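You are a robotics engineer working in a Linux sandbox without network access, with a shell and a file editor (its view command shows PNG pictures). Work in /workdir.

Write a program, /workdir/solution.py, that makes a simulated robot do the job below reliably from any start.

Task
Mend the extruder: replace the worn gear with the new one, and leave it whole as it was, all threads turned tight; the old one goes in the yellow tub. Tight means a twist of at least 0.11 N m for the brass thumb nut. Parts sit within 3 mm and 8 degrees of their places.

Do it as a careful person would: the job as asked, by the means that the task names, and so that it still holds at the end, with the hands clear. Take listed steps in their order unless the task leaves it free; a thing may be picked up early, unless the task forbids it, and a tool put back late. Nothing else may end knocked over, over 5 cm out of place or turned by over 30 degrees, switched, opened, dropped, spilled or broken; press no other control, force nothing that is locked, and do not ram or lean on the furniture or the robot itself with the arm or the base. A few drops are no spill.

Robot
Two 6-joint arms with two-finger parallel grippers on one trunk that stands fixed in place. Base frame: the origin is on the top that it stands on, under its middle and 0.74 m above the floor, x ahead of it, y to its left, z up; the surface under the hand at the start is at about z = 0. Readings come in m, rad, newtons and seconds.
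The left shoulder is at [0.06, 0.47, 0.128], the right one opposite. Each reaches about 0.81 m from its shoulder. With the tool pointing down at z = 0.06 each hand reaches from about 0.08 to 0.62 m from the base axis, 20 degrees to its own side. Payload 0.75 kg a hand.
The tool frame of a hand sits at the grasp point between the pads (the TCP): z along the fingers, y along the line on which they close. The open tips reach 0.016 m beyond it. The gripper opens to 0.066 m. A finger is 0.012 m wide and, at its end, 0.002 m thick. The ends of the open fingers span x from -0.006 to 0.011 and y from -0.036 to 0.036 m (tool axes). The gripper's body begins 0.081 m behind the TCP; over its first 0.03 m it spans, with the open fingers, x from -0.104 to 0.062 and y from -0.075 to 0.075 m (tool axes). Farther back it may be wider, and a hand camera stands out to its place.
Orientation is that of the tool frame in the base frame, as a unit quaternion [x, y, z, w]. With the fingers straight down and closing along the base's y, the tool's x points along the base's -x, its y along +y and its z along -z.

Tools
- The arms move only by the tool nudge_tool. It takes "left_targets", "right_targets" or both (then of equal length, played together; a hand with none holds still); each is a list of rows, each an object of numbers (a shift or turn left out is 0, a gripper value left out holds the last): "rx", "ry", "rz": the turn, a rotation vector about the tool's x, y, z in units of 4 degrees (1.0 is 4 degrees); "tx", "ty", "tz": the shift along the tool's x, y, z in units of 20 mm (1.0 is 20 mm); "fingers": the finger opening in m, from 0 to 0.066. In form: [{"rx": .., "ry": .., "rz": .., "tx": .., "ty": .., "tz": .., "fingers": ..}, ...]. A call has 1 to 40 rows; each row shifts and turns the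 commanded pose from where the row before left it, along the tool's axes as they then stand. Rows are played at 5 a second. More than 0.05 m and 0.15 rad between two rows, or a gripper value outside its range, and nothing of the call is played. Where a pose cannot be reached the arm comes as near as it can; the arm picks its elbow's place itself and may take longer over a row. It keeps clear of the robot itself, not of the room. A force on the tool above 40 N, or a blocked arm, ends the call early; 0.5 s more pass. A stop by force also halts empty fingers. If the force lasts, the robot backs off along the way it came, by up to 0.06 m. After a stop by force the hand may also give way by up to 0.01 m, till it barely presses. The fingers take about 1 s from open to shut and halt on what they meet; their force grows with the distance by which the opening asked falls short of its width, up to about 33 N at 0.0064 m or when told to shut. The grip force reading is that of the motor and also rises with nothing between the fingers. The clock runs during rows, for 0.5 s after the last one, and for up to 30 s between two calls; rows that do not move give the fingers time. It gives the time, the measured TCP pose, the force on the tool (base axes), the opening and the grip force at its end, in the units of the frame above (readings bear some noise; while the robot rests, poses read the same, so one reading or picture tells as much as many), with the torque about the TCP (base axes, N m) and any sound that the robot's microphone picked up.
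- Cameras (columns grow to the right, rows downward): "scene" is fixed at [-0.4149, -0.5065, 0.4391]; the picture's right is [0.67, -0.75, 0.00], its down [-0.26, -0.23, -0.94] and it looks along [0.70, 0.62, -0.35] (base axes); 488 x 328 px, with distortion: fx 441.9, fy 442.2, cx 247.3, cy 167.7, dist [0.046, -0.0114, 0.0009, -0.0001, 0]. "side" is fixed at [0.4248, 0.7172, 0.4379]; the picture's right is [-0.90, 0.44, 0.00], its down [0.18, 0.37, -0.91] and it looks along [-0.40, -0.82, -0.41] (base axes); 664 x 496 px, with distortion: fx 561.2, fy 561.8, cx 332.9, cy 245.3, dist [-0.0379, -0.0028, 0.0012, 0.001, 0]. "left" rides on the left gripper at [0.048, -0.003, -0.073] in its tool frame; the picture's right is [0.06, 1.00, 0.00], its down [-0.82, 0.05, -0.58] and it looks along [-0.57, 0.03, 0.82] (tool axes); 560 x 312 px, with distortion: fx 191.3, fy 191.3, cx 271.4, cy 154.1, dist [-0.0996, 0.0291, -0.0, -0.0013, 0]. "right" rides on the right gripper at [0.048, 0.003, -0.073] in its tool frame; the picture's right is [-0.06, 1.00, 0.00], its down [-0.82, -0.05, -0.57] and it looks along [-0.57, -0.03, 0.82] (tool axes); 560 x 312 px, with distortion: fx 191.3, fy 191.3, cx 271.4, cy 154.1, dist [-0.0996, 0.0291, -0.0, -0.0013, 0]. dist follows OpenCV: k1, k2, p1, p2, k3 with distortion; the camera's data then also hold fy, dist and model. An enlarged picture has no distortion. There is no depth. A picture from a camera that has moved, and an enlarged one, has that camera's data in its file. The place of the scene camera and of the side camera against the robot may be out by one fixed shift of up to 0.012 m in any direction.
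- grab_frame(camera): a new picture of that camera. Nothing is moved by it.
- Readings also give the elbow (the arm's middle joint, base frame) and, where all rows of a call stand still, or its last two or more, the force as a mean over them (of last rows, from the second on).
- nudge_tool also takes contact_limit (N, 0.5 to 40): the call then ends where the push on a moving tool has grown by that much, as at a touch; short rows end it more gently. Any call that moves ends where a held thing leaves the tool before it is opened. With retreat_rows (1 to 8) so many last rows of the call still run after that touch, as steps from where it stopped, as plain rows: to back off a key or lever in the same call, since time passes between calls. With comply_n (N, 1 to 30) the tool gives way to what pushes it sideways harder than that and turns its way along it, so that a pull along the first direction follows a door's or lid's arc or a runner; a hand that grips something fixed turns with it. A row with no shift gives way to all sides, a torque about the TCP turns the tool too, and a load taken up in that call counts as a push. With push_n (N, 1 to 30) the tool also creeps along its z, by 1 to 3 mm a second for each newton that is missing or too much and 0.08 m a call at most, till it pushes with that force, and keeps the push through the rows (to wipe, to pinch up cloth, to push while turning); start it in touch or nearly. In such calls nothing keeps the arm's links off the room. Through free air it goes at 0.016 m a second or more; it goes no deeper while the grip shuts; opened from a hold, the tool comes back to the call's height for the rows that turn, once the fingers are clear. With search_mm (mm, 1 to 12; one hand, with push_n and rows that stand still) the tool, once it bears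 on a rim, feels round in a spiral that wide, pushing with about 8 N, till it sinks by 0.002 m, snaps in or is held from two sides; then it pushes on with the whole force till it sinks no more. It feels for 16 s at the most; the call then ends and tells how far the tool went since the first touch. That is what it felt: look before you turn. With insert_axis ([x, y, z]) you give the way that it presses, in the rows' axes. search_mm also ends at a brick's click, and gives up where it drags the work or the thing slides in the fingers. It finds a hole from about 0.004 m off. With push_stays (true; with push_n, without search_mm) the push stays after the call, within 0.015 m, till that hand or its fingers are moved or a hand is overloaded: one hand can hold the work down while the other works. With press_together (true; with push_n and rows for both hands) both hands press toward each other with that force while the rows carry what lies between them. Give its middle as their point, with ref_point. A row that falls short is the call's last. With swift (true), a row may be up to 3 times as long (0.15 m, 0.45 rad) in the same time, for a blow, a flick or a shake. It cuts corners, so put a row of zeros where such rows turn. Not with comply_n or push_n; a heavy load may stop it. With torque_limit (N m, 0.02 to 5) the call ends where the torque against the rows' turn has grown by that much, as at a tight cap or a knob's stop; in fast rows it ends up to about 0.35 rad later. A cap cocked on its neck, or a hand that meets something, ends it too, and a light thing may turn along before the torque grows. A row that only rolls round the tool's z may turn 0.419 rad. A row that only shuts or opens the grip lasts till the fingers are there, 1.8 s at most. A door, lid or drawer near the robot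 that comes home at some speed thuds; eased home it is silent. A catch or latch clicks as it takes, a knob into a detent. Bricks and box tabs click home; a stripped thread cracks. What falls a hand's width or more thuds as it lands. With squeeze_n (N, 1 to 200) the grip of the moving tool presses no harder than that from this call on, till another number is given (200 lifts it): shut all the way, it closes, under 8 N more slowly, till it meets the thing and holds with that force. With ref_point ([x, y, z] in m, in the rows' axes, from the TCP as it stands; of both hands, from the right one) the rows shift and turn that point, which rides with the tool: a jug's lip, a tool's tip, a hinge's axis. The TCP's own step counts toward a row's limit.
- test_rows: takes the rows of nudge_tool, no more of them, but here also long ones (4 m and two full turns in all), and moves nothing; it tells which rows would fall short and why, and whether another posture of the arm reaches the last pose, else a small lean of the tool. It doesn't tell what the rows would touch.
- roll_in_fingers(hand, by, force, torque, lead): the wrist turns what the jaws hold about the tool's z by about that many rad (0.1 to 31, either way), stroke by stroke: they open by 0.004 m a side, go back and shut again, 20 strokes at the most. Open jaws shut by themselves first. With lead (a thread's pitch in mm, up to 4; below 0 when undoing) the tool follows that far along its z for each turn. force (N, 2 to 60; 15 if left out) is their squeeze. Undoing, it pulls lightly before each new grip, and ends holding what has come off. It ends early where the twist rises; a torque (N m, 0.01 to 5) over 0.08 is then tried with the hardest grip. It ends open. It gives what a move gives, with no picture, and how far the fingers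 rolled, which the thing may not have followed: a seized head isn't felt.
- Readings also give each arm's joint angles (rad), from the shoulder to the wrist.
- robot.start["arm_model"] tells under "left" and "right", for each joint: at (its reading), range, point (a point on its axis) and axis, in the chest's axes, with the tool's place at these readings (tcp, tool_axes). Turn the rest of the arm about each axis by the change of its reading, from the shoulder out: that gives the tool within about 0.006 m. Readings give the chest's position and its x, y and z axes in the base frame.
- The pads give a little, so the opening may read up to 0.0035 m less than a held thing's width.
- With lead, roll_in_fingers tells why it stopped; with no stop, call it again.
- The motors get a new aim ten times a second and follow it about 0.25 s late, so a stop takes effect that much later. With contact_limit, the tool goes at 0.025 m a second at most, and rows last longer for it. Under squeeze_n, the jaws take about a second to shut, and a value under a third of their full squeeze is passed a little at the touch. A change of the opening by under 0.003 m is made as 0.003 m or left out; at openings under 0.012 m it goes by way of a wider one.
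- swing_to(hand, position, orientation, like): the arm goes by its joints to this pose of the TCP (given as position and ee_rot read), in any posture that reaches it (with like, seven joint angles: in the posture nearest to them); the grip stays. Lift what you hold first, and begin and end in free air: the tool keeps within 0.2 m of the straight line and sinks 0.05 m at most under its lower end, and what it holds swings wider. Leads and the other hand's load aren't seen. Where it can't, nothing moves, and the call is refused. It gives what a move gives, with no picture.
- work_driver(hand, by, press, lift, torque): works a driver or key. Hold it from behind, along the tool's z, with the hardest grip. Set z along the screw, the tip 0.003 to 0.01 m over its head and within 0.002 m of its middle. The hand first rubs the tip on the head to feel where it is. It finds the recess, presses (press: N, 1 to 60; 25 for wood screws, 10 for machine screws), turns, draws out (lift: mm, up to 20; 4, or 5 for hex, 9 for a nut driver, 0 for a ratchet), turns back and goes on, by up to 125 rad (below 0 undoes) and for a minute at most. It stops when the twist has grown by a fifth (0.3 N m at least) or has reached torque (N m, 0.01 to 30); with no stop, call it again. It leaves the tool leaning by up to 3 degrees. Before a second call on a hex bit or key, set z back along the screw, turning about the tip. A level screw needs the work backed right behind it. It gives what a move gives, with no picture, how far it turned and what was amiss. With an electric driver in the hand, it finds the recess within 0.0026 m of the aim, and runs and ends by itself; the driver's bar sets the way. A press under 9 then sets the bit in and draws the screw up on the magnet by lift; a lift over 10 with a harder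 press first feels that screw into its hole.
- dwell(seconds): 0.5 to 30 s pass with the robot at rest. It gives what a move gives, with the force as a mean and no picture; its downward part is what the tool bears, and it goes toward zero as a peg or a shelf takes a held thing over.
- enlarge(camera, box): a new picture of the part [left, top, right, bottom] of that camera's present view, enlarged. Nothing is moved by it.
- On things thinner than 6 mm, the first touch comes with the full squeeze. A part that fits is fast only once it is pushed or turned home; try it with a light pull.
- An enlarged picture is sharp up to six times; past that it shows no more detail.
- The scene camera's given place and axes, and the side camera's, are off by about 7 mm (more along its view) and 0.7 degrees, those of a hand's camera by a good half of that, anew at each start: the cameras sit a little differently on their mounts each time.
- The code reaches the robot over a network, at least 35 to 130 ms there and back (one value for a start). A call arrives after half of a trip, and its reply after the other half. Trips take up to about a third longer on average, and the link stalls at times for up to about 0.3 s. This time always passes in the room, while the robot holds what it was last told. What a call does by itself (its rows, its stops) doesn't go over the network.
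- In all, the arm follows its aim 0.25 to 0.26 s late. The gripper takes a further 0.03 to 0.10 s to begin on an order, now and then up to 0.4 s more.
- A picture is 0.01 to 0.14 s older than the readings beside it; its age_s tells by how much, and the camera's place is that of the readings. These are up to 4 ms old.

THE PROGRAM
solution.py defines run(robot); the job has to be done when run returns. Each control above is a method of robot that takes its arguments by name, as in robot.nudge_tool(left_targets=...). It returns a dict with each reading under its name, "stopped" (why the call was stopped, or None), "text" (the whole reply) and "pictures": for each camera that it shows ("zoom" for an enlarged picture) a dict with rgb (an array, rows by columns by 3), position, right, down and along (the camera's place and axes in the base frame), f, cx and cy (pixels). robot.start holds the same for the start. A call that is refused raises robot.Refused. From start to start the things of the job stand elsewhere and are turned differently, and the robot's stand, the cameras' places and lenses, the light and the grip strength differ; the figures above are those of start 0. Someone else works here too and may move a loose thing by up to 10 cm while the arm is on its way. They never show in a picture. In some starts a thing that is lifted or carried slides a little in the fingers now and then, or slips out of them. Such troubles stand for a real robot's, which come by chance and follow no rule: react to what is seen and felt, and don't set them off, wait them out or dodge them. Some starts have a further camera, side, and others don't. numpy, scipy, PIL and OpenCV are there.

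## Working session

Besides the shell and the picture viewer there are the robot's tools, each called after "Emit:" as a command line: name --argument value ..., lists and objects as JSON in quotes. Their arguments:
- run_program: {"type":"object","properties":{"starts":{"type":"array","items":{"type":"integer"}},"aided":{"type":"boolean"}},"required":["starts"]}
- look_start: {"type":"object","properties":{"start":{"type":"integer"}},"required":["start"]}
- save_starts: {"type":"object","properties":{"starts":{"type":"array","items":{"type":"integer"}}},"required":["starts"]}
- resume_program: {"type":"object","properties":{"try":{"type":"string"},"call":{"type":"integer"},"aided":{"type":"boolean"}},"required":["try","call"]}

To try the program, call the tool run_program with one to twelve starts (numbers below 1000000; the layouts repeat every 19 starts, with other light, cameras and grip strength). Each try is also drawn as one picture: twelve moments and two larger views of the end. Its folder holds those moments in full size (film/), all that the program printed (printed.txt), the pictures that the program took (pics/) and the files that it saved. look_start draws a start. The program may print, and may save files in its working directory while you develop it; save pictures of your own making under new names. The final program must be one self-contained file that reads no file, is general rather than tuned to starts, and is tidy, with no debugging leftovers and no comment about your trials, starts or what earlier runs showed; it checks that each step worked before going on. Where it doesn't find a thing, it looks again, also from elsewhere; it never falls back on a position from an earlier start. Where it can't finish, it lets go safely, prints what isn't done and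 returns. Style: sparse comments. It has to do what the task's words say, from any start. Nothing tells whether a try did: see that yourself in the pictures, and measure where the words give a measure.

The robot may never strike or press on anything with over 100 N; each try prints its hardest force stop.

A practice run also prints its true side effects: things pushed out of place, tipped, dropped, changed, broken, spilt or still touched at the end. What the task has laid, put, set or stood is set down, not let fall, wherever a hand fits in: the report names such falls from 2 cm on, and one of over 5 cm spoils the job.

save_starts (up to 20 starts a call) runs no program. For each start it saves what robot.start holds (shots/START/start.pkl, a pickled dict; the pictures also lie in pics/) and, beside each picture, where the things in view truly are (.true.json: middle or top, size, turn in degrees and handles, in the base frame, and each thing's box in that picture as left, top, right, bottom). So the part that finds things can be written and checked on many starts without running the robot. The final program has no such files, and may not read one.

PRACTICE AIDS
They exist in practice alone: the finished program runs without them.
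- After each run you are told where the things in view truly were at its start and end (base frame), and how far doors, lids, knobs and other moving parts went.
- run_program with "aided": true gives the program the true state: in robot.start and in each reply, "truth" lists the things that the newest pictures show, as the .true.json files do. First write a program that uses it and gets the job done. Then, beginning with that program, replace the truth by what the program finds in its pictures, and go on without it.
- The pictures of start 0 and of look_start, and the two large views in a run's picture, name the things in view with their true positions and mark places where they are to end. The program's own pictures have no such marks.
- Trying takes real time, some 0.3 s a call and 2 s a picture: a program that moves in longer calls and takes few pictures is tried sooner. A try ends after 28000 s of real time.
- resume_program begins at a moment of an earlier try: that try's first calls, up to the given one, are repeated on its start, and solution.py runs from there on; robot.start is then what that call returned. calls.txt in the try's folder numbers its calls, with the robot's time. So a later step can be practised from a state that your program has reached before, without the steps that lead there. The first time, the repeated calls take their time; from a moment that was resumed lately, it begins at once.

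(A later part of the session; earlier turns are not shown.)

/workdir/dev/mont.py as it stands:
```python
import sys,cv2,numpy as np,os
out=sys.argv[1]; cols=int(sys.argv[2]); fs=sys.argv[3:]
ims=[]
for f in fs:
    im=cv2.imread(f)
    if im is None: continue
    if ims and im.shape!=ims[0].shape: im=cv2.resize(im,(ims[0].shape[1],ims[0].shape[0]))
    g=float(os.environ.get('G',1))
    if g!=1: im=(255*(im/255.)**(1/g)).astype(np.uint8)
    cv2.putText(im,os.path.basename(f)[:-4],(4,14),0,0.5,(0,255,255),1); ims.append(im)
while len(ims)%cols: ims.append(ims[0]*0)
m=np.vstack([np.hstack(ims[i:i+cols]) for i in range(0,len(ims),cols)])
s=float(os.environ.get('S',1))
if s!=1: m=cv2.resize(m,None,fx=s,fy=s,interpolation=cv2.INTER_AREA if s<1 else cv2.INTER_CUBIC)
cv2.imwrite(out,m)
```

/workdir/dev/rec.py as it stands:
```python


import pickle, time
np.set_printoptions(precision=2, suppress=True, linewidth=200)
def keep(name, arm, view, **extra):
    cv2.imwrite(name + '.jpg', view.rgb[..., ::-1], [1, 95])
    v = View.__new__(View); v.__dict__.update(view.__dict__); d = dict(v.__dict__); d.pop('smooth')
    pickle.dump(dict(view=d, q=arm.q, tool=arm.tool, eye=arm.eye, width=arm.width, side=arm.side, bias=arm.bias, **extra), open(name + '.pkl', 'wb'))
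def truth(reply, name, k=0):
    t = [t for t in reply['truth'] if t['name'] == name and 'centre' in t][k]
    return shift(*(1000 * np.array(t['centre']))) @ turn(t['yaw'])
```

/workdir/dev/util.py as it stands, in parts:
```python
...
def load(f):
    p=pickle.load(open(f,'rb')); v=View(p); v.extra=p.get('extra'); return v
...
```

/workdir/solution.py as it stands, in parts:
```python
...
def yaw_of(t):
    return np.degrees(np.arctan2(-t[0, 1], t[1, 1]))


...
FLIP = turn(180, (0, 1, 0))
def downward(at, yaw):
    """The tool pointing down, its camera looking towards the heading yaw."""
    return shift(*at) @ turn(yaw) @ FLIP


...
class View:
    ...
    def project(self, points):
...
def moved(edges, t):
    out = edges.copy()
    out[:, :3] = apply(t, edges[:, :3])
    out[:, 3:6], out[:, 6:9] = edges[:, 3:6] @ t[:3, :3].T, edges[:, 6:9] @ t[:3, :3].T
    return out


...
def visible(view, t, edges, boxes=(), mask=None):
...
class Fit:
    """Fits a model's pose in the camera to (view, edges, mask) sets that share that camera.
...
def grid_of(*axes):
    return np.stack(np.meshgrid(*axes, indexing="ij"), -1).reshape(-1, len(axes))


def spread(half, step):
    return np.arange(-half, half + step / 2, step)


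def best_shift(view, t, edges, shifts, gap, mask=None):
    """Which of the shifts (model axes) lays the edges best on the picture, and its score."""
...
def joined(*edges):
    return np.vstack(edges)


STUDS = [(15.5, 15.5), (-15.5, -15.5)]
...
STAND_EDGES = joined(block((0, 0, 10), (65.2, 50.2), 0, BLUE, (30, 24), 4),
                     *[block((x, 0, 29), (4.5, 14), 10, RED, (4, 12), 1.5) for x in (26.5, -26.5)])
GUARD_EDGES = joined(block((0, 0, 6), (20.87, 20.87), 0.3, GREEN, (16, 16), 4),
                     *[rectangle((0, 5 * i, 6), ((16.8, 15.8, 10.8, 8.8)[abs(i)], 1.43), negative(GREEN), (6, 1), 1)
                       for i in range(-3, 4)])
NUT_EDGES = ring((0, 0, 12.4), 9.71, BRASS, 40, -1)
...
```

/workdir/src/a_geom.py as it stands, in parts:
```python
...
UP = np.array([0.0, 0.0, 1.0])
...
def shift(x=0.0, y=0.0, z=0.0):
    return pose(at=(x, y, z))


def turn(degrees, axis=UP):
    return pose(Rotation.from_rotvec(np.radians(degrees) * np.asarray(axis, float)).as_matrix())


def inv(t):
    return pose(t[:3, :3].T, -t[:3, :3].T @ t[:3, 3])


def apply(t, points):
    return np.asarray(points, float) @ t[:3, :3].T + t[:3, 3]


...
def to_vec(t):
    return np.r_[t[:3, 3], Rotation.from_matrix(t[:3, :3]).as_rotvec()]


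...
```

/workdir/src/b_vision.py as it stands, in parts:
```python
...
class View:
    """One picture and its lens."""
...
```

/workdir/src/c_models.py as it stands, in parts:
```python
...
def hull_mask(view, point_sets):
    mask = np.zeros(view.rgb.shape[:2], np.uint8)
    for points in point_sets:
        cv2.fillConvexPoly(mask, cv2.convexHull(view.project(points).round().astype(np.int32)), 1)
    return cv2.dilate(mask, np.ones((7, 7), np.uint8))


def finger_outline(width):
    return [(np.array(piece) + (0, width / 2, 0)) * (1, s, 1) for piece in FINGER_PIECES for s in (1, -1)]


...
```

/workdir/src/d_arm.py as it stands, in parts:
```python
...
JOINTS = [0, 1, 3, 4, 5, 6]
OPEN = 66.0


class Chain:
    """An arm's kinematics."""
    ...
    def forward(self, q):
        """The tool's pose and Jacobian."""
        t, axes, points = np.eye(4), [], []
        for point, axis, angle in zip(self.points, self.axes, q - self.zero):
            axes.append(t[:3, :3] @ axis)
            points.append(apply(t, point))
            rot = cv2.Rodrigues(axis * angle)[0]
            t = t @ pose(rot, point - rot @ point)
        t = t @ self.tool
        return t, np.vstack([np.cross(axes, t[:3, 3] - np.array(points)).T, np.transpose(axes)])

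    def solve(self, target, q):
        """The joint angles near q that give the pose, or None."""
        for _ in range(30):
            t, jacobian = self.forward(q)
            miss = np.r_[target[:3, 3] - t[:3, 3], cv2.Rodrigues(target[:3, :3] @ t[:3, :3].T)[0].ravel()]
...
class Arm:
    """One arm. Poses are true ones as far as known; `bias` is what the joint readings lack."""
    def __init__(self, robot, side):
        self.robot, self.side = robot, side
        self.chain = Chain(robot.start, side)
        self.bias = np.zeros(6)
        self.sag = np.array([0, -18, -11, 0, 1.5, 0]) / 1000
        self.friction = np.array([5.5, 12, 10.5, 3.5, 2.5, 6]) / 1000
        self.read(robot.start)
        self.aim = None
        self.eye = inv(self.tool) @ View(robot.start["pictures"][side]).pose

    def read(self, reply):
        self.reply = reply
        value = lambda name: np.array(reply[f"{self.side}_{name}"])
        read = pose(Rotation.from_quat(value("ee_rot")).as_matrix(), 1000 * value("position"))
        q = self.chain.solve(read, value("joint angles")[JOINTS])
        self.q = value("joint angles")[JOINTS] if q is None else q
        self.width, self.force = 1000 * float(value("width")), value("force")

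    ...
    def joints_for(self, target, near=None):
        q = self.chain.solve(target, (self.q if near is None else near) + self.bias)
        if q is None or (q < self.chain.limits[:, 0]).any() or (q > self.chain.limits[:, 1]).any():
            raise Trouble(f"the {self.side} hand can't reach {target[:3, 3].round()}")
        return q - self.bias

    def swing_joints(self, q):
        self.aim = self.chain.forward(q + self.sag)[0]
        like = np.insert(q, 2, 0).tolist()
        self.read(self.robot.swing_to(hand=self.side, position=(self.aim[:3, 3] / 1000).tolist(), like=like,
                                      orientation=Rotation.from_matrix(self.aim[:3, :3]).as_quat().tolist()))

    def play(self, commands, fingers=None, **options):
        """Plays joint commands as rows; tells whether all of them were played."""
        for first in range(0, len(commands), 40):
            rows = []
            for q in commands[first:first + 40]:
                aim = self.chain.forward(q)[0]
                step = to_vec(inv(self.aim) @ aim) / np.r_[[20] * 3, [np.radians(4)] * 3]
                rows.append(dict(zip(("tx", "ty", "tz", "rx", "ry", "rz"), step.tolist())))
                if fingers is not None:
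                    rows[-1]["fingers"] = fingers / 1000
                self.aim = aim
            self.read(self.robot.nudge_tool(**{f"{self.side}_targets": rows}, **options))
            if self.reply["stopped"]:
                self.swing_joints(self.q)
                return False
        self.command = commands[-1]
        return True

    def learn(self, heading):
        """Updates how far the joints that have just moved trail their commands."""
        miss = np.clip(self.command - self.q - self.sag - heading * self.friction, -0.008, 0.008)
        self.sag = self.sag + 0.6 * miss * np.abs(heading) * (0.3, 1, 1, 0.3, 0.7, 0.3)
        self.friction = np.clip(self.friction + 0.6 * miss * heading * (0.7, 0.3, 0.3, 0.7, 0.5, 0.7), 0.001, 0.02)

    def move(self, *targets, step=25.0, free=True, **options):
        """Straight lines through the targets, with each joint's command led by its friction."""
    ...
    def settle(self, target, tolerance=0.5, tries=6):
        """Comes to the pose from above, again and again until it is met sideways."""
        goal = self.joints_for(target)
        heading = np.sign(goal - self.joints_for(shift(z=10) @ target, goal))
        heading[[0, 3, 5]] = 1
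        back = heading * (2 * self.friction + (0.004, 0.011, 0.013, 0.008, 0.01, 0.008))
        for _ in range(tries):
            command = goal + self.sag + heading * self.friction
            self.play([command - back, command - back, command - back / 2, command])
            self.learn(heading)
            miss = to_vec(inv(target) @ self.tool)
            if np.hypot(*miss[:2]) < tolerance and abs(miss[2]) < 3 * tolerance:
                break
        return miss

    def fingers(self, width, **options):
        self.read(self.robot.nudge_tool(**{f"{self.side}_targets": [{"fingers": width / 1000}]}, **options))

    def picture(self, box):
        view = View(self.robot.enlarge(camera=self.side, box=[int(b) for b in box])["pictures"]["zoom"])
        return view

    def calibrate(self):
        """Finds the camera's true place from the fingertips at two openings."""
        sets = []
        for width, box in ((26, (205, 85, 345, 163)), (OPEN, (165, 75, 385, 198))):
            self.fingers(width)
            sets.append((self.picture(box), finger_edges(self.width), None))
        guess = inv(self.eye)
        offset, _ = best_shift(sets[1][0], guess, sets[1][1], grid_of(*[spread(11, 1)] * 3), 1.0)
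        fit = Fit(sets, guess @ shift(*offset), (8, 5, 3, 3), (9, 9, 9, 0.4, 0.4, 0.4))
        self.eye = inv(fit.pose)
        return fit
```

Emit:
run_program --starts '[4,7,11]' --aided true

```text
start 4: the program ran to its end; ended at 287 s after 197 calls; force stops 0; side effects: none; picture: runs/009_start4/film.png
truly, at the start (base frame, m): extruder motor middle [0.214, -0.04, 0.053], turned -102.0 degrees; idler lever middle [0.203, -0.053, 0.06], turned -102.0 degrees; aluminium spacer middle [0.202, -0.021, 0.06], turned -102.0 degrees; heat sink middle [0.214, -0.04, 0.076], turned -102.0 degrees; cooling fan middle [0.214, -0.04, 0.087], turned -102.0 degrees; fan guard middle [0.214, -0.04, 0.095], turned -102.0 degrees; new gear middle [0.289, 0.274, 0.012], turned -80.0 degrees; brass thumb nut middle [0.202, -0.021, 0.104], turned -102.0 degrees; brass thumb nut middle [0.226, -0.058, 0.104], turned -102.0 degrees; worn gear middle [0.214, -0.04, 0.06], turned -102.0 degrees; yellow tub top [0.245, -0.247, 0.004], turned -95.0 degrees; yellow tub middle [0.245, -0.247, 0.015], turned -95.0 degrees; extruder leaflet middle [0.49, -0.031, 0.133], turned -88.0 degrees; spare part dish middle [0.289, 0.274, 0.006], turned -80.0 degrees; teal t-shirt middle [0.407, -0.552, 0.048], its own corners (two of the hem, then the upper outer ends) [[0.313, -0.561, 0.007], [0.417, -0.534, 0.006], [0.326, -0.682, 0.016], [0.338, -0.493, 0.005]], the middle of its top edge [0.517, -0.585, 0.009], 12% lying open
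truly, at the end (base frame, m): extruder motor middle [0.214, -0.04, 0.053], turned -102.0 degrees; idler lever middle [0.203, -0.053, 0.06], turned -102.0 degrees; aluminium spacer middle [0.202, -0.021, 0.06], turned -102.0 degrees; heat sink middle [0.214, -0.04, 0.076], turned -102.0 degrees; cooling fan middle [0.214, -0.04, 0.087], turned -102.0 degrees; fan guard middle [0.214, -0.04, 0.095], turned -102.0 degrees; new gear middle [0.289, 0.274, 0.012], turned -80.0 degrees; brass thumb nut middle [0.202, -0.021, 0.104], turned -102.0 degrees; brass thumb nut middle [0.226, -0.058, 0.104], turned -102.0 degrees; worn gear middle [0.214, -0.04, 0.06], turned -102.0 degrees; yellow tub top [0.245, -0.247, 0.004], turned -95.0 degrees; yellow tub middle [0.245, -0.247, 0.015], turned -95.0 degrees; spare part dish middle [0.289, 0.274, 0.006], turned -80.0 degrees; teal t-shirt middle [0.407, -0.552, 0.048], its own corners (two of the hem, then the upper outer ends) [[0.313, -0.561, 0.007], [0.417, -0.534, 0.006], [0.326, -0.682, 0.016], [0.338, -0.493, 0.005]], the middle of its top edge [0.517, -0.585, 0.009], 12% lying open; wash basket middle [0.415, -0.575, 0.043], turned -90.0 degrees
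[-0.1  0.9  1.8] settle [ 0.2 -0.1  0.7] 1.4s sh 1.00 [ 2.5   5.12 -0.43]
10 140 -135 move [0.75 0.57 3.3 ] settle [-0.52 -1.13 -0.6 ] 8.8s sh 0.98 [ 2.15  4.18 -0.93]
10 140 -180 move [-1.8  0.4 -0.6] settle [-0.2 -0.2  0.2] 7.4s sh 0.98 [ 2.04  3.14 -2.49]
90 180 -90 move [ 1.5 -0.1 -5. ] settle [-1.  -0.4 -0.7] 8.6s sh 0.94 [ 2.33  7.31 -0.58]
140 150 -90 move [-0.1  0.8 -2.9] settle [0.2 0.2 0.7] 4.4s sh 0.91 [ 3.43  6.28 -1.35]
170 100 -90 move [-0.4  1.8 -0.9] settle [ 0.3 -0.2  0.4] 5.7s sh 0.95 [ 4.8   3.66 -1.49]
170 60 -90 move [-0.5 -0.3 -0. ] settle [-0.4 -0.2 -0.9] 2.9s sh 0.89 [1.3  0.93 0.12]
170 60 -90 move [-0.3  2.1 -0.5] settle [-0.2 -0.1  0.8] 2.9s sh 0.91 [9.58 3.01 0.77]
170 120 -60 move [ 1.11  1.22 -0.2 ] settle [-0.06 -0.15 -1.  ] 8.9s sh 0.99 [6.24 6.96 2.16]
220 130 -90 move [-0.2 -1.2  0.1] settle [ 0.   0.1 -0. ] 4.5s sh 0.91 [ 4.66  5.56 -2.82]
100 260 -90 move [ 0.4 -1.8  3. ] settle [-0.1 -0.1  0.1] 7.1s sh 0.95 [ 0.51 10.73 -2.1 ]
[  0.92 -10.53 -20.67  -0.47   6.52   1.86] [ 4.29 14.34 10.96  2.52  5.96  6.31]
60 200 -90 move [1.6 0.8 0.6] settle [-0.2 -0.1 -1.5] 2.9s sh 0.98 [ 6.22 12.74 -7.16]
20 160 -90 move [-0.7  0.6 -1.3] settle [-0.1 -0.7 -0.2] 8.6s sh 0.99 [ 6.63 11.58 -4.61]
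10 140 -90 move [ 0.9 -1.2 -0. ] settle [-0.6 -0.8  0.8] 8.6s sh 0.99 [ 6.39 10.99 -4.37]
10 140 -45 move [0.47 0.14 0.7 ] settle [ 0.18 -0.   -0.5 ] 7.2s sh 0.71 [ 5.64 11.81  1.12]
10 140 0 move [-1.6 -1.2 -1.8] settle [1.1 1.7 1.4] 8.6s sh 1.00 [ 6.27 11.59 -3.16]
10 140 -135 move [-0.1  -1.41  1.7 ] settle [-0.45  0.07  0.3 ] 5.6s sh 0.97 [ 6.18 10.8  -3.62]
10 140 -180 move [-1.6  0.6  0.9] settle [-0.3 -0.1 -0.1] 2.9s sh 0.96 [ 7.09  9.8  -3.91]
90 180 -90 move [ 0.7  0.4 -2.7] settle [-0.2 -0.3  0.1] 8.6s sh 0.90 [ 5.95 10.35 -7.79]
140 150 -90 move [-0.4  0.1 -4.7] settle [ 0.1 -0.1 -0.9] 7.4s sh 0.94 [ 6.47  8.57 -9.  ]
170 100 -90 move [-0.1 -0.8 -1.4] settle [0.  0.2 0.5] 4.3s sh 0.92 [ 6.41  5.73 -8.46]
170 60 -90 move [-1.9 -1.  -1.4] settle [0.3 0.3 0. ] 7.3s sh 0.85 [ 6.22  3.37 -7.37]
170 60 -90 move [ 2.5  0.  -1.4] settle [0.2 0.4 0.3] 8.8s sh 0.87 [ 4.27  4.82 -4.76]
170 120 -60 move [-1.23 -1.48  0.1 ] settle [ 0.19 -0.22  0.4 ] 4.3s sh 0.91 [ 3.34 10.61 -5.57]
220 130 -90 move [-0.2 -0.6 -1.7] settle [ 1.  -0.3 -0.9] 8.5s sh 0.90 [  7.47   5.45 -10.68]
100 260 -90 move [-0.6  0.8  1.5] settle [ 0.1 -0.3  0.2] 4.2s sh 0.90 [ 7.08 13.55 -8.82]
[ -1.31 -14.08  -2.3   -0.8   -3.93  -0.22] [ 4.58 11.15  9.9   2.6   4.54  4.54]

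start 7: the program ran to its end; ended at 271 s after 185 calls; force stops 0; side effects: none; picture: runs/009_start7/film.png
truly, at the start (base frame, m): extruder motor middle [0.206, 0.009, 0.053], turned -80.0 degrees; idler lever middle [0.201, -0.008, 0.06], turned -80.0 degrees; aluminium spacer middle [0.188, 0.022, 0.06], turned -80.0 degrees; heat sink middle [0.206, 0.009, 0.076], turned -80.0 degrees; cooling fan middle [0.206, 0.009, 0.087], turned -80.0 degrees; fan guard middle [0.206, 0.009, 0.095], turned -80.0 degrees; new gear middle [0.219, 0.229, 0.012], turned -123.0 degrees; brass thumb nut middle [0.188, 0.022, 0.104], turned -80.0 degrees; brass thumb nut middle [0.224, -0.003, 0.104], turned -80.0 degrees; worn gear middle [0.206, 0.009, 0.06], turned -80.0 degrees; yellow tub top [0.24, -0.193, 0.004], turned -87.0 degrees; yellow tub middle [0.24, -0.193, 0.015], turned -87.0 degrees; extruder leaflet middle [0.5, -0.042, 0.133], turned -87.0 degrees; spare part dish middle [0.219, 0.229, 0.006], turned -123.0 degrees; teal t-shirt middle [0.407, -0.502, 0.048], its own corners (two of the hem, then the upper outer ends) [[0.313, -0.511, 0.007], [0.417, -0.484, 0.006], [0.326, -0.632, 0.016], [0.338, -0.443, 0.005]], the middle of its top edge [0.517, -0.535, 0.009], 12% lying open; wash basket middle [0.415, -0.525, 0.043], turned -90.0 degrees
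truly, at the end (base frame, m): extruder motor middle [0.206, 0.009, 0.053], turned -80.0 degrees; idler lever middle [0.201, -0.008, 0.06], turned -80.0 degrees; aluminium spacer middle [0.188, 0.022, 0.06], turned -80.0 degrees; heat sink middle [0.206, 0.009, 0.076], turned -80.0 degrees; cooling fan middle [0.206, 0.009, 0.087], turned -80.0 degrees; fan guard middle [0.206, 0.009, 0.095], turned -80.0 degrees; new gear middle [0.219, 0.229, 0.012], turned -123.0 degrees; brass thumb nut middle [0.188, 0.022, 0.104], turned -80.0 degrees; brass thumb nut middle [0.224, -0.003, 0.104], turned -80.0 degrees; worn gear middle [0.206, 0.009, 0.06], turned -80.0 degrees; yellow tub top [0.24, -0.193, 0.004], turned -87.0 degrees; spare part dish middle [0.219, 0.229, 0.006], turned -123.0 degrees; yellow tub middle [0.24, -0.193, 0.015], turned -87.0 degrees; teal t-shirt middle [0.407, -0.502, 0.048], its own corners (two of the hem, then the upper outer ends) [[0.313, -0.511, 0.007], [0.417, -0.484, 0.006], [0.326, -0.632, 0.016], [0.338, -0.443, 0.005]], the middle of its top edge [0.517, -0.535, 0.009], 12% lying open; wash basket middle [0.415, -0.525, 0.043], turned -90.0 degrees
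ettle [ 0.3 -0.3  0.5] 5.9s sh 1.00 [-7.56 -5.04  0.82]
10 140 -135 move [-1.23  0.85  0.9 ] settle [0.32 0.28 0.1 ] 8.7s sh 0.97 [-5.31 -5.88  2.8 ]
10 140 -180 move [-0.6  0.6  0.5] settle [ 0.3 -0.3 -0.4] 4.4s sh 0.93 [-5.84 -4.53  2.65]
90 180 -90 move [ 0.4 -1.7 -2.2] settle [-0.4  0.2 -0.7] 5.8s sh 0.74 [-2.81 -3.62  4.04]
140 150 -90 move [-0.3  1.7 -1.2] settle [ 0.1 -0.2  0.1] 2.9s sh 0.74 [-0.93  2.85  4.46]
170 100 -90 move [-0.5 -1.5 -1. ] settle [ 0.3 -0.1  0.1] 7.2s sh 0.69 [1.94 9.51 3.16]
170 60 -90 move [-0.9 -0.2 -2.4] settle [ 0.3 -0.1  0.1] 5.9s sh 0.98 [ 0.57 14.33  3.43]
170 60 -90 move [ 0.9  0.5 -1. ] settle [ 0.1 -0.2 -0. ] 1.5s sh 0.93 [-5.7  16.25 -2.35]
170 120 -60 move [-1.02 -0.48 -0.2 ] settle [-0.31  0.28  0.3 ] 2.9s sh 0.93 [-10.73   9.73  -5.75]
220 130 -90 move [-1.7 -0.1 -1. ] settle [-0.2  0.3  0.1] 2.9s sh 0.72 [ 5.1  10.12  4.5 ]
100 260 -90 move [ 3.2 -1.1  3.2] settle [-0.4 -0.1 -0.7] 5.8s sh 0.73 [-3.34 -9.61  3.28]
[  0.86 -12.31 -11.8   -0.98   3.     2.09] [ 7.62 12.39  9.99  1.81  4.09  8.74]
60 200 -90 move [-0.4  0.6 -0.7] settle [-0.4 -0.1 -0.1] 2.9s sh 0.94 [ 1.21 -4.21 -4.45]
20 160 -90 move [ 0.3 -0.9 -0.6] settle [ 0.5 -0.9 -1. ] 8.7s sh 0.99 [ 4.09 -4.12 -2.87]
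10 140 -90 move [ 0.6  1.1 -0.7] settle [-0.3  2.  -0.3] 8.7s sh 0.99 [ 4.48 -3.25 -3.11]
10 140 -45 move [-0.88  0.64  0.1 ] settle [ 0.32  1.7  -0.8 ] 8.8s sh 1.00 [ 5.09 -3.17 -2.05]
10 140 0 move [-1.4 -0.2 -0.4] settle [ 0.7 -0.2 -1.2] 8.9s sh 1.00 [ 5.34 -3.78 -3.06]
10 140 -135 move [ 0.39 -2.19 -1.1 ] settle [ 0.18  0.42 -0.2 ] 2.9s sh 0.99 [ 3.54 -2.61 -1.6 ]
10 140 -180 move [-1.1 -0.5  1.4] settle [-0.   0.   0.7] 1.5s sh 0.92 [ 3.   -3.19 -1.49]
90 180 -90 move [-1.  -1.8 -2.9] settle [-0.1 -0.2 -0.2] 8.7s sh 0.90 [ 6.41 -2.54 -1.91]
140 150 -90 move [-1.1 -1.5 -3.2] settle [ 0.  -0.3  0.2] 4.5s sh 0.91 [ 6.41  1.1  -1.52]
170 100 -90 move [ 0.9  0.6 -1.5] settle [0.1 0.1 0.3] 1.4s sh 0.89 [ 6.74  5.35 -1.33]
170 60 -90 move [-1.1  0.1  0.2] settle [ 0.  -0.4  1.2] 6.0s sh 0.87 [ 6.87  7.87 -0.7 ]
170 60 -90 move [ 0.3 -1.7 -2.1] settle [-0.4  0.  -0.1] 5.8s sh 0.84 [10.5   8.17 -4.57]
170 120 -60 move [-0.13 -1.77 -0.6 ] settle [0.27 0.31 0.7 ] 7.3s sh 0.77 [ 9.22  4.09 -7.05]
220 130 -90 move [-0.4 -0.1 -2.1] settle [ 0.2 -0.2  0.5] 2.9s sh 0.88 [ 5.66  6.68 -0.41]
100 260 -90 move [3.3 1.2 2.7] settle [-0.3 -0.  -0.4] 4.4s sh 0.88 [ 5.63 -5.64 -2.78]
[  2.42 -14.38  -7.28  -0.61   1.73   4.08] [ 5.92 14.56 10.49  5.21  5.84  5.73]

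start 11: the program ran to its end; ended at 297 s after 216 calls; force stops 0; side effects: none; picture: runs/009_start11/film.png
truly, at the start (base frame, m): extruder motor middle [0.165, -0.022, 0.053], turned -130.0 degrees; idler lever middle [0.15, -0.029, 0.06], turned -130.0 degrees; aluminium spacer middle [0.163, 0.0, 0.06], turned -130.0 degrees; heat sink middle [0.165, -0.022, 0.076], turned -130.0 degrees; cooling fan middle [0.165, -0.022, 0.087], turned -130.0 degrees; fan guard middle [0.165, -0.022, 0.095], turned -130.0 degrees; new gear middle [0.298, 0.299, 0.012], turned -64.0 degrees; brass thumb nut middle [0.163, 0.0, 0.104], turned -130.0 degrees; brass thumb nut middle [0.167, -0.043, 0.104], turned -130.0 degrees; worn gear middle [0.165, -0.022, 0.06], turned -130.0 degrees; yellow tub top [0.287, -0.234, 0.004], turned -106.0 degrees; extruder leaflet middle [0.498, -0.073, 0.133], turned -90.0 degrees; yellow tub middle [0.287, -0.234, 0.015], turned -106.0 degrees; spare part dish middle [0.298, 0.299, 0.006], turned -64.0 degrees
truly, at the end (base frame, m): extruder motor middle [0.165, -0.022, 0.053], turned -130.0 degrees; idler lever middle [0.15, -0.029, 0.06], turned -130.0 degrees; aluminium spacer middle [0.163, 0.0, 0.06], turned -130.0 degrees; heat sink middle [0.165, -0.022, 0.076], turned -130.0 degrees; cooling fan middle [0.165, -0.022, 0.087], turned -130.0 degrees; fan guard middle [0.165, -0.022, 0.095], turned -130.0 degrees; new gear middle [0.298, 0.299, 0.012], turned -64.0 degrees; brass thumb nut middle [0.163, 0.0, 0.104], turned -130.0 degrees; brass thumb nut middle [0.167, -0.043, 0.104], turned -130.0 degrees; worn gear middle [0.165, -0.022, 0.06], turned -130.0 degrees; yellow tub top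 [0.287, -0.234, 0.004], turned -106.0 degrees; spare part dish middle [0.298, 0.299, 0.006], turned -64.0 degrees; yellow tub middle [0.287, -0.234, 0.015], turned -106.0 degrees; teal t-shirt middle [0.407, -0.552, 0.048], its own corners (two of the hem, then the upper outer ends) [[0.313, -0.56, 0.007], [0.418, -0.533, 0.006], [0.327, -0.681, 0.016], [0.338, -0.493, 0.005]], the middle of its top edge [0.518, -0.585, 0.009], 12% lying open; wash basket middle [0.415, -0.575, 0.043], turned -90.0 degrees
-0.8 -0.2] settle [-0.4  0.1  0.1] 5.7s sh 1.00 [-5.94  2.16 -2.62]
10 140 -135 move [0.25 0.92 4.  ] settle [ 0.04 -1.13  0.1 ] 8.1s sh 0.98 [-5.6   0.69 -3.08]
10 140 -180 move [-1.6  0.2 -2.2] settle [ 1.6 -0.3  0.8] 8.1s sh 0.94 [-5.92  0.45 -3.13]
90 180 -90 move [ 1.3  0.7 -0.9] settle [ 0.3 -0.3  1. ] 8.1s sh 1.00 [-2.98  1.23 -5.68]
140 150 -90 move [-1.6  1.6 -4.6] settle [-0.4  0.2 -1. ] 6.8s sh 0.97 [-2.2  -0.11 -5.33]
170 100 -90 move [-0.6 -0.4  1.3] settle [ 0.2 -0.3  1.2] 6.7s sh 0.97 [ 0.02 -0.84 -4.97]
170 60 -90 move [ 1.3 -0.6 -3.9] settle [-0.9 -0.8  1.5] 8.2s sh 0.89 [ 0.78 -0.72 -4.84]
170 60 -90 move [-0.7  1.2  0.4] settle [-0.2 -0.  -0.1] 6.9s sh 0.89 [ 2.72  2.12 -3.91]
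170 120 -60 move [-0.84  1.01  0.2 ] settle [-0.04 -0.37 -0.8 ] 4.1s sh 0.82 [-1.25  3.7  -3.71]
220 130 -90 move [-2.8  0.1  0.5] settle [ 1.5 -0.2  0.8] 8.2s sh 0.88 [ 1.42 -1.34 -5.53]
100 260 -90 move [1.  1.7 3. ] settle [0.3 0.5 2.9] 8.1s sh 1.00 [-4.35  1.78 -6.33]
[  1.9  -17.94  -6.89  -1.18   1.16   3.01] [ 6.73 11.86  8.14  3.58  2.39  5.05]
60 200 -90 move [ 0.6  1.4 -1.1] settle [-0.3 -0.4  1.8] 8.2s sh 0.99 [-2.98  8.21 -3.63]
20 160 -90 move [ 1.7 -0.1 -1.4] settle [-1.9 -2.1  1.3] 8.2s sh 0.99 [-3.16  9.95 -1.03]
10 140 -90 move [ 1.2 -1.8  1.3] settle [ 0.1 -0.1 -0.8] 1.3s sh 0.98 [-3.95  9.02 -0.93]
10 140 -45 move [-1.02 -0.21 -1.7 ] settle [-0.17 -0.07 -0.9 ] 1.4s sh 0.98 [-3.99  8.98 -0.99]
10 140 0 move [-0.6  1.5 -1.4] settle [0.  0.5 1.3] 5.4s sh 1.00 [-3.99  9.33 -0.01]
10 140 -135 move [0.54 0.78 3.8 ] settle [0.47 1.56 0.4 ] 8.1s sh 1.00 [-2.89  7.72 -0.92]
10 140 -180 move [-2.6  0.2 -1.4] settle [ 1.3 -0.8 -0.8] 8.1s sh 0.95 [-2.32  9.41 -0.45]
90 180 -90 move [ 2.   1.  -2.7] settle [-0.2 -0.3 -1.4] 6.8s sh 0.99 [-1.84  4.8  -5.58]
140 150 -90 move [ 1.   0.6 -1.1] settle [0.9 1.4 0.1] 8.2s sh 0.86 [ 1.55  1.26 -4.68]
170 100 -90 move [ 1.6  0.7 -2.4] settle [-0.2  0.1  0. ] 4.2s sh 0.81 [ 4.88 -3.77 -5.03]
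170 60 -90 move [ 1.2  0.8 -0.9] settle [-0.4 -0.4  1.1] 8.3s sh 0.84 [ 5.48 -4.99 -3.74]
170 60 -90 move [ 1.6 -0.2  2.3] settle [-0.8 -1.4 -0.2] 8.1s sh 0.83 [ -3.07 -13.74  -3.4 ]
170 120 -60 move [-0.8  -0.34 -1.2 ] settle [0.66 1.58 1.9 ] 8.2s sh 0.98 [-5.97 -4.96  0.78]
220 130 -90 move [1.5 0.5 0.7] settle [ 0.  -0.4  0. ] 5.5s sh 0.78 [ 7.1  -4.28 -6.83]
100 260 -90 move [ 2.2 -0.6  3.2] settle [-0.1 -0.3  0.6] 5.4s sh 0.99 [-3.51  8.21 -6.65]
[ -0.19 -15.84  -3.27  -1.27  -6.85  -0.96] [ 5.23 12.5  12.56  3.77  5.23  6.21]
```

```bash
cd /workdir; cat >> dev/util.py <<'E'
def rload(f):
    d=pickle.load(open(f,'rb')); v=View.__new__(View); v.__dict__.update(d['view']); v.smooth=cv2.GaussianBlur(v.rgb.astype(np.float32),(0,0),0.7); d['v']=v
    d['mask']=hull_mask(v,[apply(inv(d['eye']),p) for p in finger_outline(d['width'])]); return d
E
cat > dev/c1.py <<'E'
exec(open('dev/util.py').read())
from scipy.optimize import least_squares
for s in (4,7,11):
    st=pickle.load(open(f'runs/009_start{s}/start.pkl','rb'))
    for side in ('left','right'):
        ch=Chain(st,side); D=[pickle.load(open(f,'rb')) for f in sorted(glob.glob(f'runs/009_start{s}/{side[0]}*.pkl'),key=lambda f:int(f.split('/')[-1][1:-4]))]
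        D=[d for d in D if d['share']>0.8]
        for mode in (0,1,2):
            def err(x):
                S=D[0]['S']@shift(x[6],x[7],x[9]*(mode>0))@turn(x[8]); r=[]
                for d in D:
                    q=d['q']+x[:6]/1000; T,Jm=ch.forward(q)
                    if mode>1:
                        g=Jm[2]/460; tq=Jm[3:].T@np.cross(-T[:3,0],-UP)
                        q=q+(np.r_[0,x[10],x[11],0,0,0]*g+np.r_[0,0,0,x[12],x[13],0]*tq)/1000; T=ch.forward(q)[0]
                    true=S@inv(d['fit'])@inv(d['eye']); e=to_vec(true@inv(T)); r.append(np.r_[true[:3,3]-T[:3,3],np.degrees(e[3:])])
                return np.array(r)
            f=lambda x:np.r_[(err(x)/[1,1,1,.3,.3,.3]).ravel(),x[:6]/30,x[6:9]/[30,30,10],x[9]/5,x[10:]/20]
            x=least_squares(f,np.zeros(14),loss='soft_l1').x
            print(s,side,len(D),mode,'rms',np.sqrt((err(x)**2).mean(0)),np.round(x,0))
        print('   raw',np.sqrt((err(x*0)**2).mean(0)))
E
python3 dev/c1.py
```

```text
4 left 15 0 rms [0.53 1.92 1.29 0.31 0.37 0.12] [ -4.  -4.   2.  31.  14. -19.   3.  -5.  -1.   0.   0.   0.   0.   0.]
4 left 15 1 rms [0.55 1.36 1.07 0.31 0.37 0.12] [ -6.   5.  17.  31.  -9. -17.   4.  -3.  -1.  -9.   0.   0.   0.   0.]
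4 left 15 2 rms [0.65 1.45 1.02 0.23 0.33 0.12] [ -7.  11.  19.  32. -13. -17.   5.  -2.  -1.  -9.   3.  10.   2.   5.]
   raw [1.73 4.24 1.97 0.34 1.86 0.55]
4 right 14 0 rms [0.76 0.48 0.87 0.37 0.25 0.17] [ -1.   8. -26.  38.   5. -10.  -4.  -1.   0.   0.   0.   0.   0.   0.]
4 right 14 1 rms [0.65 0.3  0.93 0.37 0.25 0.17] [ -1.  10. -21.  38.  -2. -11.  -4.  -1.   0.  -2.   0.   0.   0.   0.]
4 right 14 2 rms [0.66 0.46 0.7  0.24 0.2  0.17] [ -1.  26. -18.  39.  -3. -12.  -7.  -1.   0.  -2.   9.  24.   4.   5.]
   raw [4.24 4.15 5.02 1.59 1.65 0.41]
7 left 10 0 rms [0.71 1.55 1.15 0.31 0.37 0.05] [  7.   6.  -3. -60. -12. -49.  -4.  12.   1.   0.   0.   0.   0.   0.]
7 left 10 1 rms [0.74 0.6  0.78 0.32 0.37 0.05] [  8.  14.  10. -61. -33. -46.  -3.  12.   1.  -7.   0.   0.   0.   0.]
7 left 10 2 rms [0.56 0.52 0.59 0.21 0.42 0.04] [  8.  30.  11. -60. -33. -46.   1.  12.   1.  -8.   6.  24.   2.   4.]
   raw [1.24 5.65 1.6  0.66 3.26 4.99]
7 right 14 0 rms [1.08 1.61 1.46 0.62 0.27 0.15] [ -1.  -3.  -1. -24. -12. -33.   4.   6.  -0.   0.   0.   0.   0.   0.]
7 right 14 1 rms [1.29 1.13 1.35 0.61 0.26 0.15] [ -1.  -9.  -8. -24.   1. -34.   5.   6.  -0.   5.   0.   0.   0.   0.]
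7 right 14 2 rms [1.2  1.25 1.34 0.61 0.27 0.14] [ -1.   2. -10. -24.  -1. -35.   4.   6.  -0.   3.   7.  -1.   1.  -2.]
   raw [1.65 3.84 2.14 0.79 1.61 2.31]
11 left 15 0 rms [0.62 1.75 1.36 0.31 0.22 0.19] [  2.   0. -13.  16.   8.  17.   1.   0.  -0.   0.   0.   0.   0.   0.]
11 left 15 1 rms [0.5  0.87 0.79 0.31 0.22 0.18] [ -0.  10.   6.  16. -19.  18.   1.   2.  -0. -10.   0.   0.   0.   0.]
11 left 15 2 rms [0.58 0.82 0.59 0.23 0.17 0.19] [ -0.  12.  13.  16. -18.  18.   2.   3.  -0.  -8.  -2.  29.   2.   7.]
   raw [2.84 1.38 4.25 0.51 0.83 1.27]
11 right 14 0 rms [0.91 2.69 1.56 0.54 0.45 0.31] [ -5.  10. -20.  36.   2.  57.  -5.  -3.   1.   0.   0.   0.   0.   0.]
11 right 14 1 rms [1.   2.22 1.31 0.53 0.46 0.31] [ -4.  14.  -8.  36. -14.  58.  -5.  -3.   1.  -5.   0.   0.   0.   0.]
11 right 14 2 rms [1.   2.07 1.23 0.52 0.43 0.31] [ -5.   3.  -3.  36. -16.  60.  -5.  -2.   0.  -4.  -9.  10.   3.   9.]
   raw [5.67 2.11 3.11 0.94 1.93 4.66]
```

```bash
cd /workdir; python3 - <<'E'
s=open('src/d_arm.py').read()
s=s.replace('''        self.bias = np.zeros(6)
''','''        self.bias = np.zeros(6)
        self.doubt = np.diag([0.008, 0.012, 0.012, 0.04, 0.025, 0.04, 5, 100, 100, 1.0]) ** 2
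        self.anchor = None
''')
s=s.replace('''        return t, np.vstack([np.cross(axes, t[:3, 3] - np.array(points)).T, np.transpose(axes)])
''','''        return t, np.vstack([np.cross(axes, t[:3, 3] - np.array(points)).T, np.transpose(axes)])

    def lift(self, height):
        self.points[:, 2] += height
        self.tool[2, 3] += height
''')
s=s.replace('''        self.chain = Chain(robot.start, side)
''','''        self.nominal, self.chain = Chain(robot.start, side), Chain(robot.start, side)
''')
s=s.replace("q = self.chain.solve(read,","q = self.nominal.solve(read,").replace("self.aim = self.chain.forward(q + self.sag)[0]","self.aim = self.nominal.forward(q + self.sag)[0]").replace("aim = self.chain.forward(q)[0]\n","aim = self.nominal.forward(q)[0]\n")
s=s.replace('''    def learn(self, heading):''','''    def learn(self, heading, gain=0.6):''').replace("0.6 * miss","gain * miss")
s=s.replace('''        for _ in range(tries):
            command = goal''','''        for attempt in range(tries):
            command = goal''').replace("            self.learn(heading)\n","            self.learn(heading, 1 / (attempt + 1.6))\n            LOG.append((self.side, attempt, heading, goal, command, self.q))\n")
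s=s.replace('''    def picture(self, box):
        view = View(self.robot.enlarge(camera=self.side, box=[int(b) for b in box])["pictures"]["zoom"])
        return view
''','''    def picture(self, box):
        view = View(self.robot.enlarge(camera=self.side, box=[int(b) for b in box])["pictures"]["zoom"])
        view.pose = self.tool @ self.eye
        view.mask = hull_mask(view, [apply(inv(self.eye), p) for p in finger_outline(self.width)])
        return view

    def look(self, points):
        """An enlarged picture that takes in the points."""
        size = np.array(self.lens.rgb.shape[1::-1])
        pixels = np.clip(self.lens.project(apply(inv(self.tool @ self.eye), points)), 0, size)
        half = size * np.clip(0.55 * (np.ptp(pixels, axis=0) / size).max(), 0.085, 0.5)
        centre = np.clip((pixels.min(0) + pixels.max(0)) / 2, half, size - half)
        return self.picture(np.r_[centre - half, centre + half])

    def level(self, seen):
        """Refines the joints' bias from a sight of the stand, which is upright and on the table."""
        tool, jacobian = self.chain.forward(self.q + self.bias)
        middle = apply(seen, (0, 0, 60))
        here = np.r_[middle[:2], np.radians(yaw_of(seen))]
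        if self.anchor is None or np.abs((here - self.anchor) / (12, 12, 0.06)).max() > 1:
            self.anchor, self.doubt[7:], self.doubt[:, 7:] = here, 0, 0
            self.doubt[7:, 7:] = np.diag([100, 100, 1.0]) ** 2
        self.doubt[7:, 7:] += np.diag([0.3, 0.3, 0.003]) ** 2
        slope = np.zeros((6, 10))
        slope[:3, :6] = jacobian[:3] + np.cross(jacobian[3:].T, middle - tool[:3, 3]).T
        slope[3:, :6], slope[2, 6], slope[[0, 1, 5], [7, 8, 9]] = jacobian[3:], 1, -1
        miss = np.r_[self.anchor[:2] - here[:2], 60 - middle[2], np.cross(seen[:3, 2], UP)[:2], self.anchor[2] - here[2]]
        noise = np.diag([1.5, 1.5, 1.3, 0.006, 0.006, 0.004]) ** 2
        gain = self.doubt @ slope.T @ np.linalg.inv(slope @ self.doubt @ slope.T + noise)
        change = gain @ miss
        self.doubt = self.doubt - gain @ slope @ self.doubt
        self.bias, self.anchor = self.bias + change[:6], self.anchor + change[7:]
        self.chain.lift(change[6])
        return self.tool @ inv(tool) @ seen
''')
s=s.replace('''        self.eye = inv(self.tool) @ View(robot.start["pictures"][side]).pose
''','''        self.lens = View(robot.start["pictures"][side])
        self.eye = inv(self.tool) @ self.lens.pose
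''')
s=s.replace("OPEN = 66.0","OPEN = 66.0\nLOG = []")
open('src/d_arm.py','w').write(s)
E
cat > dev/x2.py <<'E'
I4 = np.eye(4)
def stand_model(level, nuts):
    e = [STAND_EDGES] + [moved(NUT_EDGES, shift(*STUDS[i], 98)) for i in nuts]
    if level == 3: e.append(moved(GUARD_EDGES, shift(z=92)))
    b = [(I4, (-21, -21, 10), (21, 21, (50, 81.5, 91.5, 97.5)[level])), (I4, (12, -37, 50), (26, 10, 58))]
    b += [(shift(*STUDS[i]), (-10, -10, 101), (10, 10, 110.2)) for i in nuts]
    return joined(*e), b
N = [0]
def see(a, S, level, nuts, name='s', extra=()):
    E, B = stand_model(level, nuts); B = B + list(extra)
    v = a.look(apply(S, joined(grid_of([-70, 70], [-55, 55], [0]), grid_of([-25, 25], [-25, 25], [112]))))
    t = inv(v.pose) @ S
    sh, sc = best_shift(v, t, E[visible(v, t, E, B)], grid_of(spread(18, 1.5), spread(18, 1.5), spread(4.5, 4.5)), 1.5, v.mask)
    f = Fit([(v, E, v.mask)], t @ shift(*sh), (10, 7, 5, 3, 3), (10, 10, 10, 3, 3, 3), B)
    S2 = v.pose @ f.pose
    keep(f'{N[0]:03d}{name}', a, v, fit=f.pose, share=f.share, level=level, nuts=nuts); N[0] += 1
    if f.share > 0.6: return a.level(S2)
    print('bad fit', f.share); return S
def shot(a, name, S, pts):
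    v = a.look(pts); keep(f'{N[0]:03d}{name}', a, v, fit=inv(v.pose) @ S); N[0] += 1
def say(a, tag, S=I4):
    r = a.reply; print(tag, 't', r['time'], 'at', (inv(S) @ a.tool)[:3, 3], 'yaw %.0f' % yaw_of(inv(S) @ a.tool @ FLIP), 'w %.1f' % a.width, 'F', a.force, r['stopped'])
def text(r):
    print('   |', ' / '.join(l for l in r['text'].split('\n') if not l.startswith(('left_', 'right_', 'time', 'chest', 'truth')))[:700])
def run(robot):
    S = truth(robot.start, 'extruder motor'); S[2, 3] = 0
    a, b = [Arm(robot, s) for s in ('left', 'right')][::1 if S[1, 3] > 0 else -1]; sg = 1 if a.side == 'left' else -1
    a.calibrate()
    b.swing_joints(b.joints_for(downward((200, -380 * sg, 250), 45 * sg)))
    H = 0 if sg == 1 else 180
    G = lambda x, y, z, back=0, h=H: S @ shift(x, y, z) @ turn(h) @ shift(-back) @ FLIP
    a.swing_joints(a.joints_for(G(0, 0, 200, 90)))
    S = see(a, S, 3, [0, 1]); a.move(G(0, 0, 150, 20)); S = see(a, S, 3, [0, 1])
    nuts = [0, 1]
    for i in (0, 1):
        x, y = STUDS[i]
        a.fingers(40)
        a.move(G(x, y, 135)); S = see(a, S, 3, nuts); print(a.settle(G(x, y, 132), 0.7, 8)); S = see(a, S, 3, nuts); say(a, 'hover', S)
        a.move(G(x, y, 116.5), step=4); S = see(a, S, 3, nuts); say(a, 'down', S)
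        shot(a, 'n', S, apply(S, grid_of([x - 18, x + 18], [y - 18, y + 18], [98, 112])))
        for k in range(8):
            r = robot.roll_in_fingers(hand=a.side, by=-6.28 if k == 0 else -12.57, lead=-0.7); a.read(r); text(r); say(a, 'roll', S)
            shot(a, 'n', S, apply(S, grid_of([x - 18, x + 18], [y - 18, y + 18], [98, 120])))
            if a.width < 22: break
        a.swing_joints(a.q); say(a, 'sync', S)
        P = a.tool.copy(); P[2, 3] += 25; a.move(P, step=4); say(a, 'up', S); nuts.remove(i)
        shot(a, 'n', S, apply(a.tool, grid_of([-18, 18], [-18, 18], [0, 25]))); S = see(a, S, 3, nuts)
        T = downward((110 + 50 * i, S[1, 3] + 130 * sg, 150), -90 * sg); a.move(T); T[2, 3] = 35; a.move(T); T[2, 3] = 17; a.move(T, step=4, free=False); say(a, 'set')
        a.fingers(40); shot(a, 'n', S, apply(a.tool, grid_of([-18, 18], [-18, 18], [0, 25])))
        T[2, 3] = 45; a.move(T); shot(a, 'n', S, apply(a.tool, grid_of([-25, 25], [-25, 25], [30, 45]))); T[2, 3] = 150; a.move(T)
    pickle.dump((LOG, {k: v for k, v in robot.start.items() if k != 'pictures'}), open('log.pkl', 'wb'))
E
cat src/*.py dev/rec.py dev/x2.py > solution.py; python3 -c "exec(open('solution.py').read())"
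```

```text
(no output)
```

Emit:
run_program --starts '[4]' --aided true

```text
start 4: the program crashed; ended at 64 s after 22 calls; force stops 0; side effects: ex nut1 is still touched; picture: runs/010_start4/film.png
truly, at the start (base frame, m): extruder motor middle [0.214, -0.04, 0.053], turned -102.0 degrees; idler lever middle [0.203, -0.053, 0.06], turned -102.0 degrees; aluminium spacer middle [0.202, -0.021, 0.06], turned -102.0 degrees; heat sink middle [0.214, -0.04, 0.076], turned -102.0 degrees; cooling fan middle [0.214, -0.04, 0.087], turned -102.0 degrees; fan guard middle [0.214, -0.04, 0.095], turned -102.0 degrees; new gear middle [0.289, 0.274, 0.012], turned -80.0 degrees; brass thumb nut middle [0.202, -0.021, 0.104], turned -102.0 degrees; brass thumb nut middle [0.226, -0.058, 0.104], turned -102.0 degrees; worn gear middle [0.214, -0.04, 0.06], turned -102.0 degrees; yellow tub top [0.245, -0.247, 0.004], turned -95.0 degrees; yellow tub middle [0.245, -0.247, 0.015], turned -95.0 degrees; extruder leaflet middle [0.49, -0.031, 0.133], turned -88.0 degrees; spare part dish middle [0.289, 0.274, 0.006], turned -80.0 degrees; teal t-shirt middle [0.407, -0.552, 0.048], its own corners (two of the hem, then the upper outer ends) [[0.313, -0.561, 0.007], [0.417, -0.534, 0.006], [0.326, -0.682, 0.016], [0.338, -0.493, 0.005]], the middle of its top edge [0.517, -0.585, 0.009], 12% lying open
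truly, at the end (base frame, m): extruder motor middle [0.214, -0.04, 0.053], turned -103.0 degrees; idler lever middle [0.203, -0.053, 0.06], turned -103.0 degrees; aluminium spacer middle [0.202, -0.021, 0.06], turned -103.0 degrees; heat sink middle [0.214, -0.04, 0.076], turned -102.0 degrees; cooling fan middle [0.214, -0.04, 0.087], turned -102.0 degrees; fan guard middle [0.214, -0.04, 0.095], turned -102.0 degrees; new gear middle [0.289, 0.274, 0.012], turned -80.0 degrees; brass thumb nut middle [0.202, -0.021, 0.104], turned -103.0 degrees; brass thumb nut middle [0.226, -0.058, 0.105], turned 13.0 degrees; worn gear middle [0.214, -0.04, 0.06], turned -103.0 degrees; yellow tub top [0.245, -0.247, 0.004], turned -95.0 degrees; yellow tub middle [0.245, -0.247, 0.015], turned -95.0 degrees; extruder leaflet middle [0.49, -0.031, 0.133], turned -88.0 degrees; spare part dish middle [0.289, 0.274, 0.006], turned -80.0 degrees
[-0.34  0.1  -0.1   0.    0.01  0.  ]
hover t 15.8 at [ 15.34  15.48 131.96] yaw 180 w 40.0 F [0.7 1.5 4.4] None
down t 17.7 at [ 14.72  14.71 116.35] yaw -180 w 40.0 F [0.8 2.  4.4] None
   | fingers rolled: -2.077 / strokes: 6 / stopped: the arm has no room for the strokes
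roll t 63.2 at [ 15.79  15.51 115.33] yaw -14 w 19.1 F [2.4 4.8 2.3] the arm has no room for the strokes
sync t 64.2 at [ 15.69  15.49 115.33] yaw -14 w 18.7 F [ 0.7  5.  -0.1] None
Traceback (most recent call last):
  File "solution.py", line 563, in run
    P = a.tool.copy(); P[2, 3] += 25; a.move(P, step=4); say(a, 'up', S); nuts.remove(i)
                                      ~~~~~~^^^^^^^^^^^
  File "solution.py", line 431, in move
    path.append(self.joints_for(between, path[-1]))
                ~~~~~~~~~~~~~~~^^^^^^^^^^^^^^^^^^^
  File "solution.py", line 388, in joints_for
    raise Trouble(f"the {self.side} hand can't reach {target[:3, 3].round()}")
<run_path>.Trouble: the right hand can't reach [224. -57. 119.]
```

```bash
cd /workdir; cat runs/010_start4/calls.txt | cut -c1-260 | tail -8; python3 - <<'E'
exec(open('dev/util.py').read())
fs=sorted(glob.glob('runs/010_start4/0*.pkl'))
for f in fs: d=rload(f); print(f,d['q'],d['bias']*1000,d.get('share'))
E
G=1.3 python3 dev/mont.py pics/m.png 3 runs/010_start4/00[1-6]*.jpg
```

```text
15 15.8 s nudge_tool
16 16.0 s enlarge
17 17.7 s nudge_tool
18 17.8 s enlarge
19 18.3 s enlarge
20 63.2 s roll_in_fingers
21 63.4 s enlarge
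22 64.2 s swing_to
runs/010_start4/000s.pkl [ 1.19  0.04  1.61 -0.    1.49 -0.16] [0. 0. 0. 0. 0. 0.] 0.931899641577061
runs/010_start4/001s.pkl [ 1.23  0.28  1.47 -0.04  1.4  -0.13] [-0.04 -5.3  -4.34 37.77 -1.54  0.1 ] 0.9818181818181818
runs/010_start4/002s.pkl [ 1.19  0.32  1.47 -0.04  1.37 -0.16] [-0.13 -3.08 -5.4  39.06 -5.97  0.81] 0.9950248756218906
runs/010_start4/003s.pkl [ 1.19  0.33  1.46 -0.04  1.38 -0.16] [-0.16 -1.94 -5.99 39.42 -7.49  2.51] 0.9848484848484849
runs/010_start4/004s.pkl [ 1.19  0.34  1.49 -0.04  1.33 -0.17] [-0.16 -1.01 -6.34 39.9  -8.08  2.71] 0.9796954314720813
runs/010_start4/005n.pkl [ 1.19  0.34  1.49 -0.04  1.33 -0.17] [-0.16 -0.63 -6.57 40.12 -8.61  3.43] None
runs/010_start4/006n.pkl [ 1.2   0.35  1.49 -0.05  1.34 -3.06] [-0.16 -0.63 -6.57 40.12 -8.61  3.43] None
```

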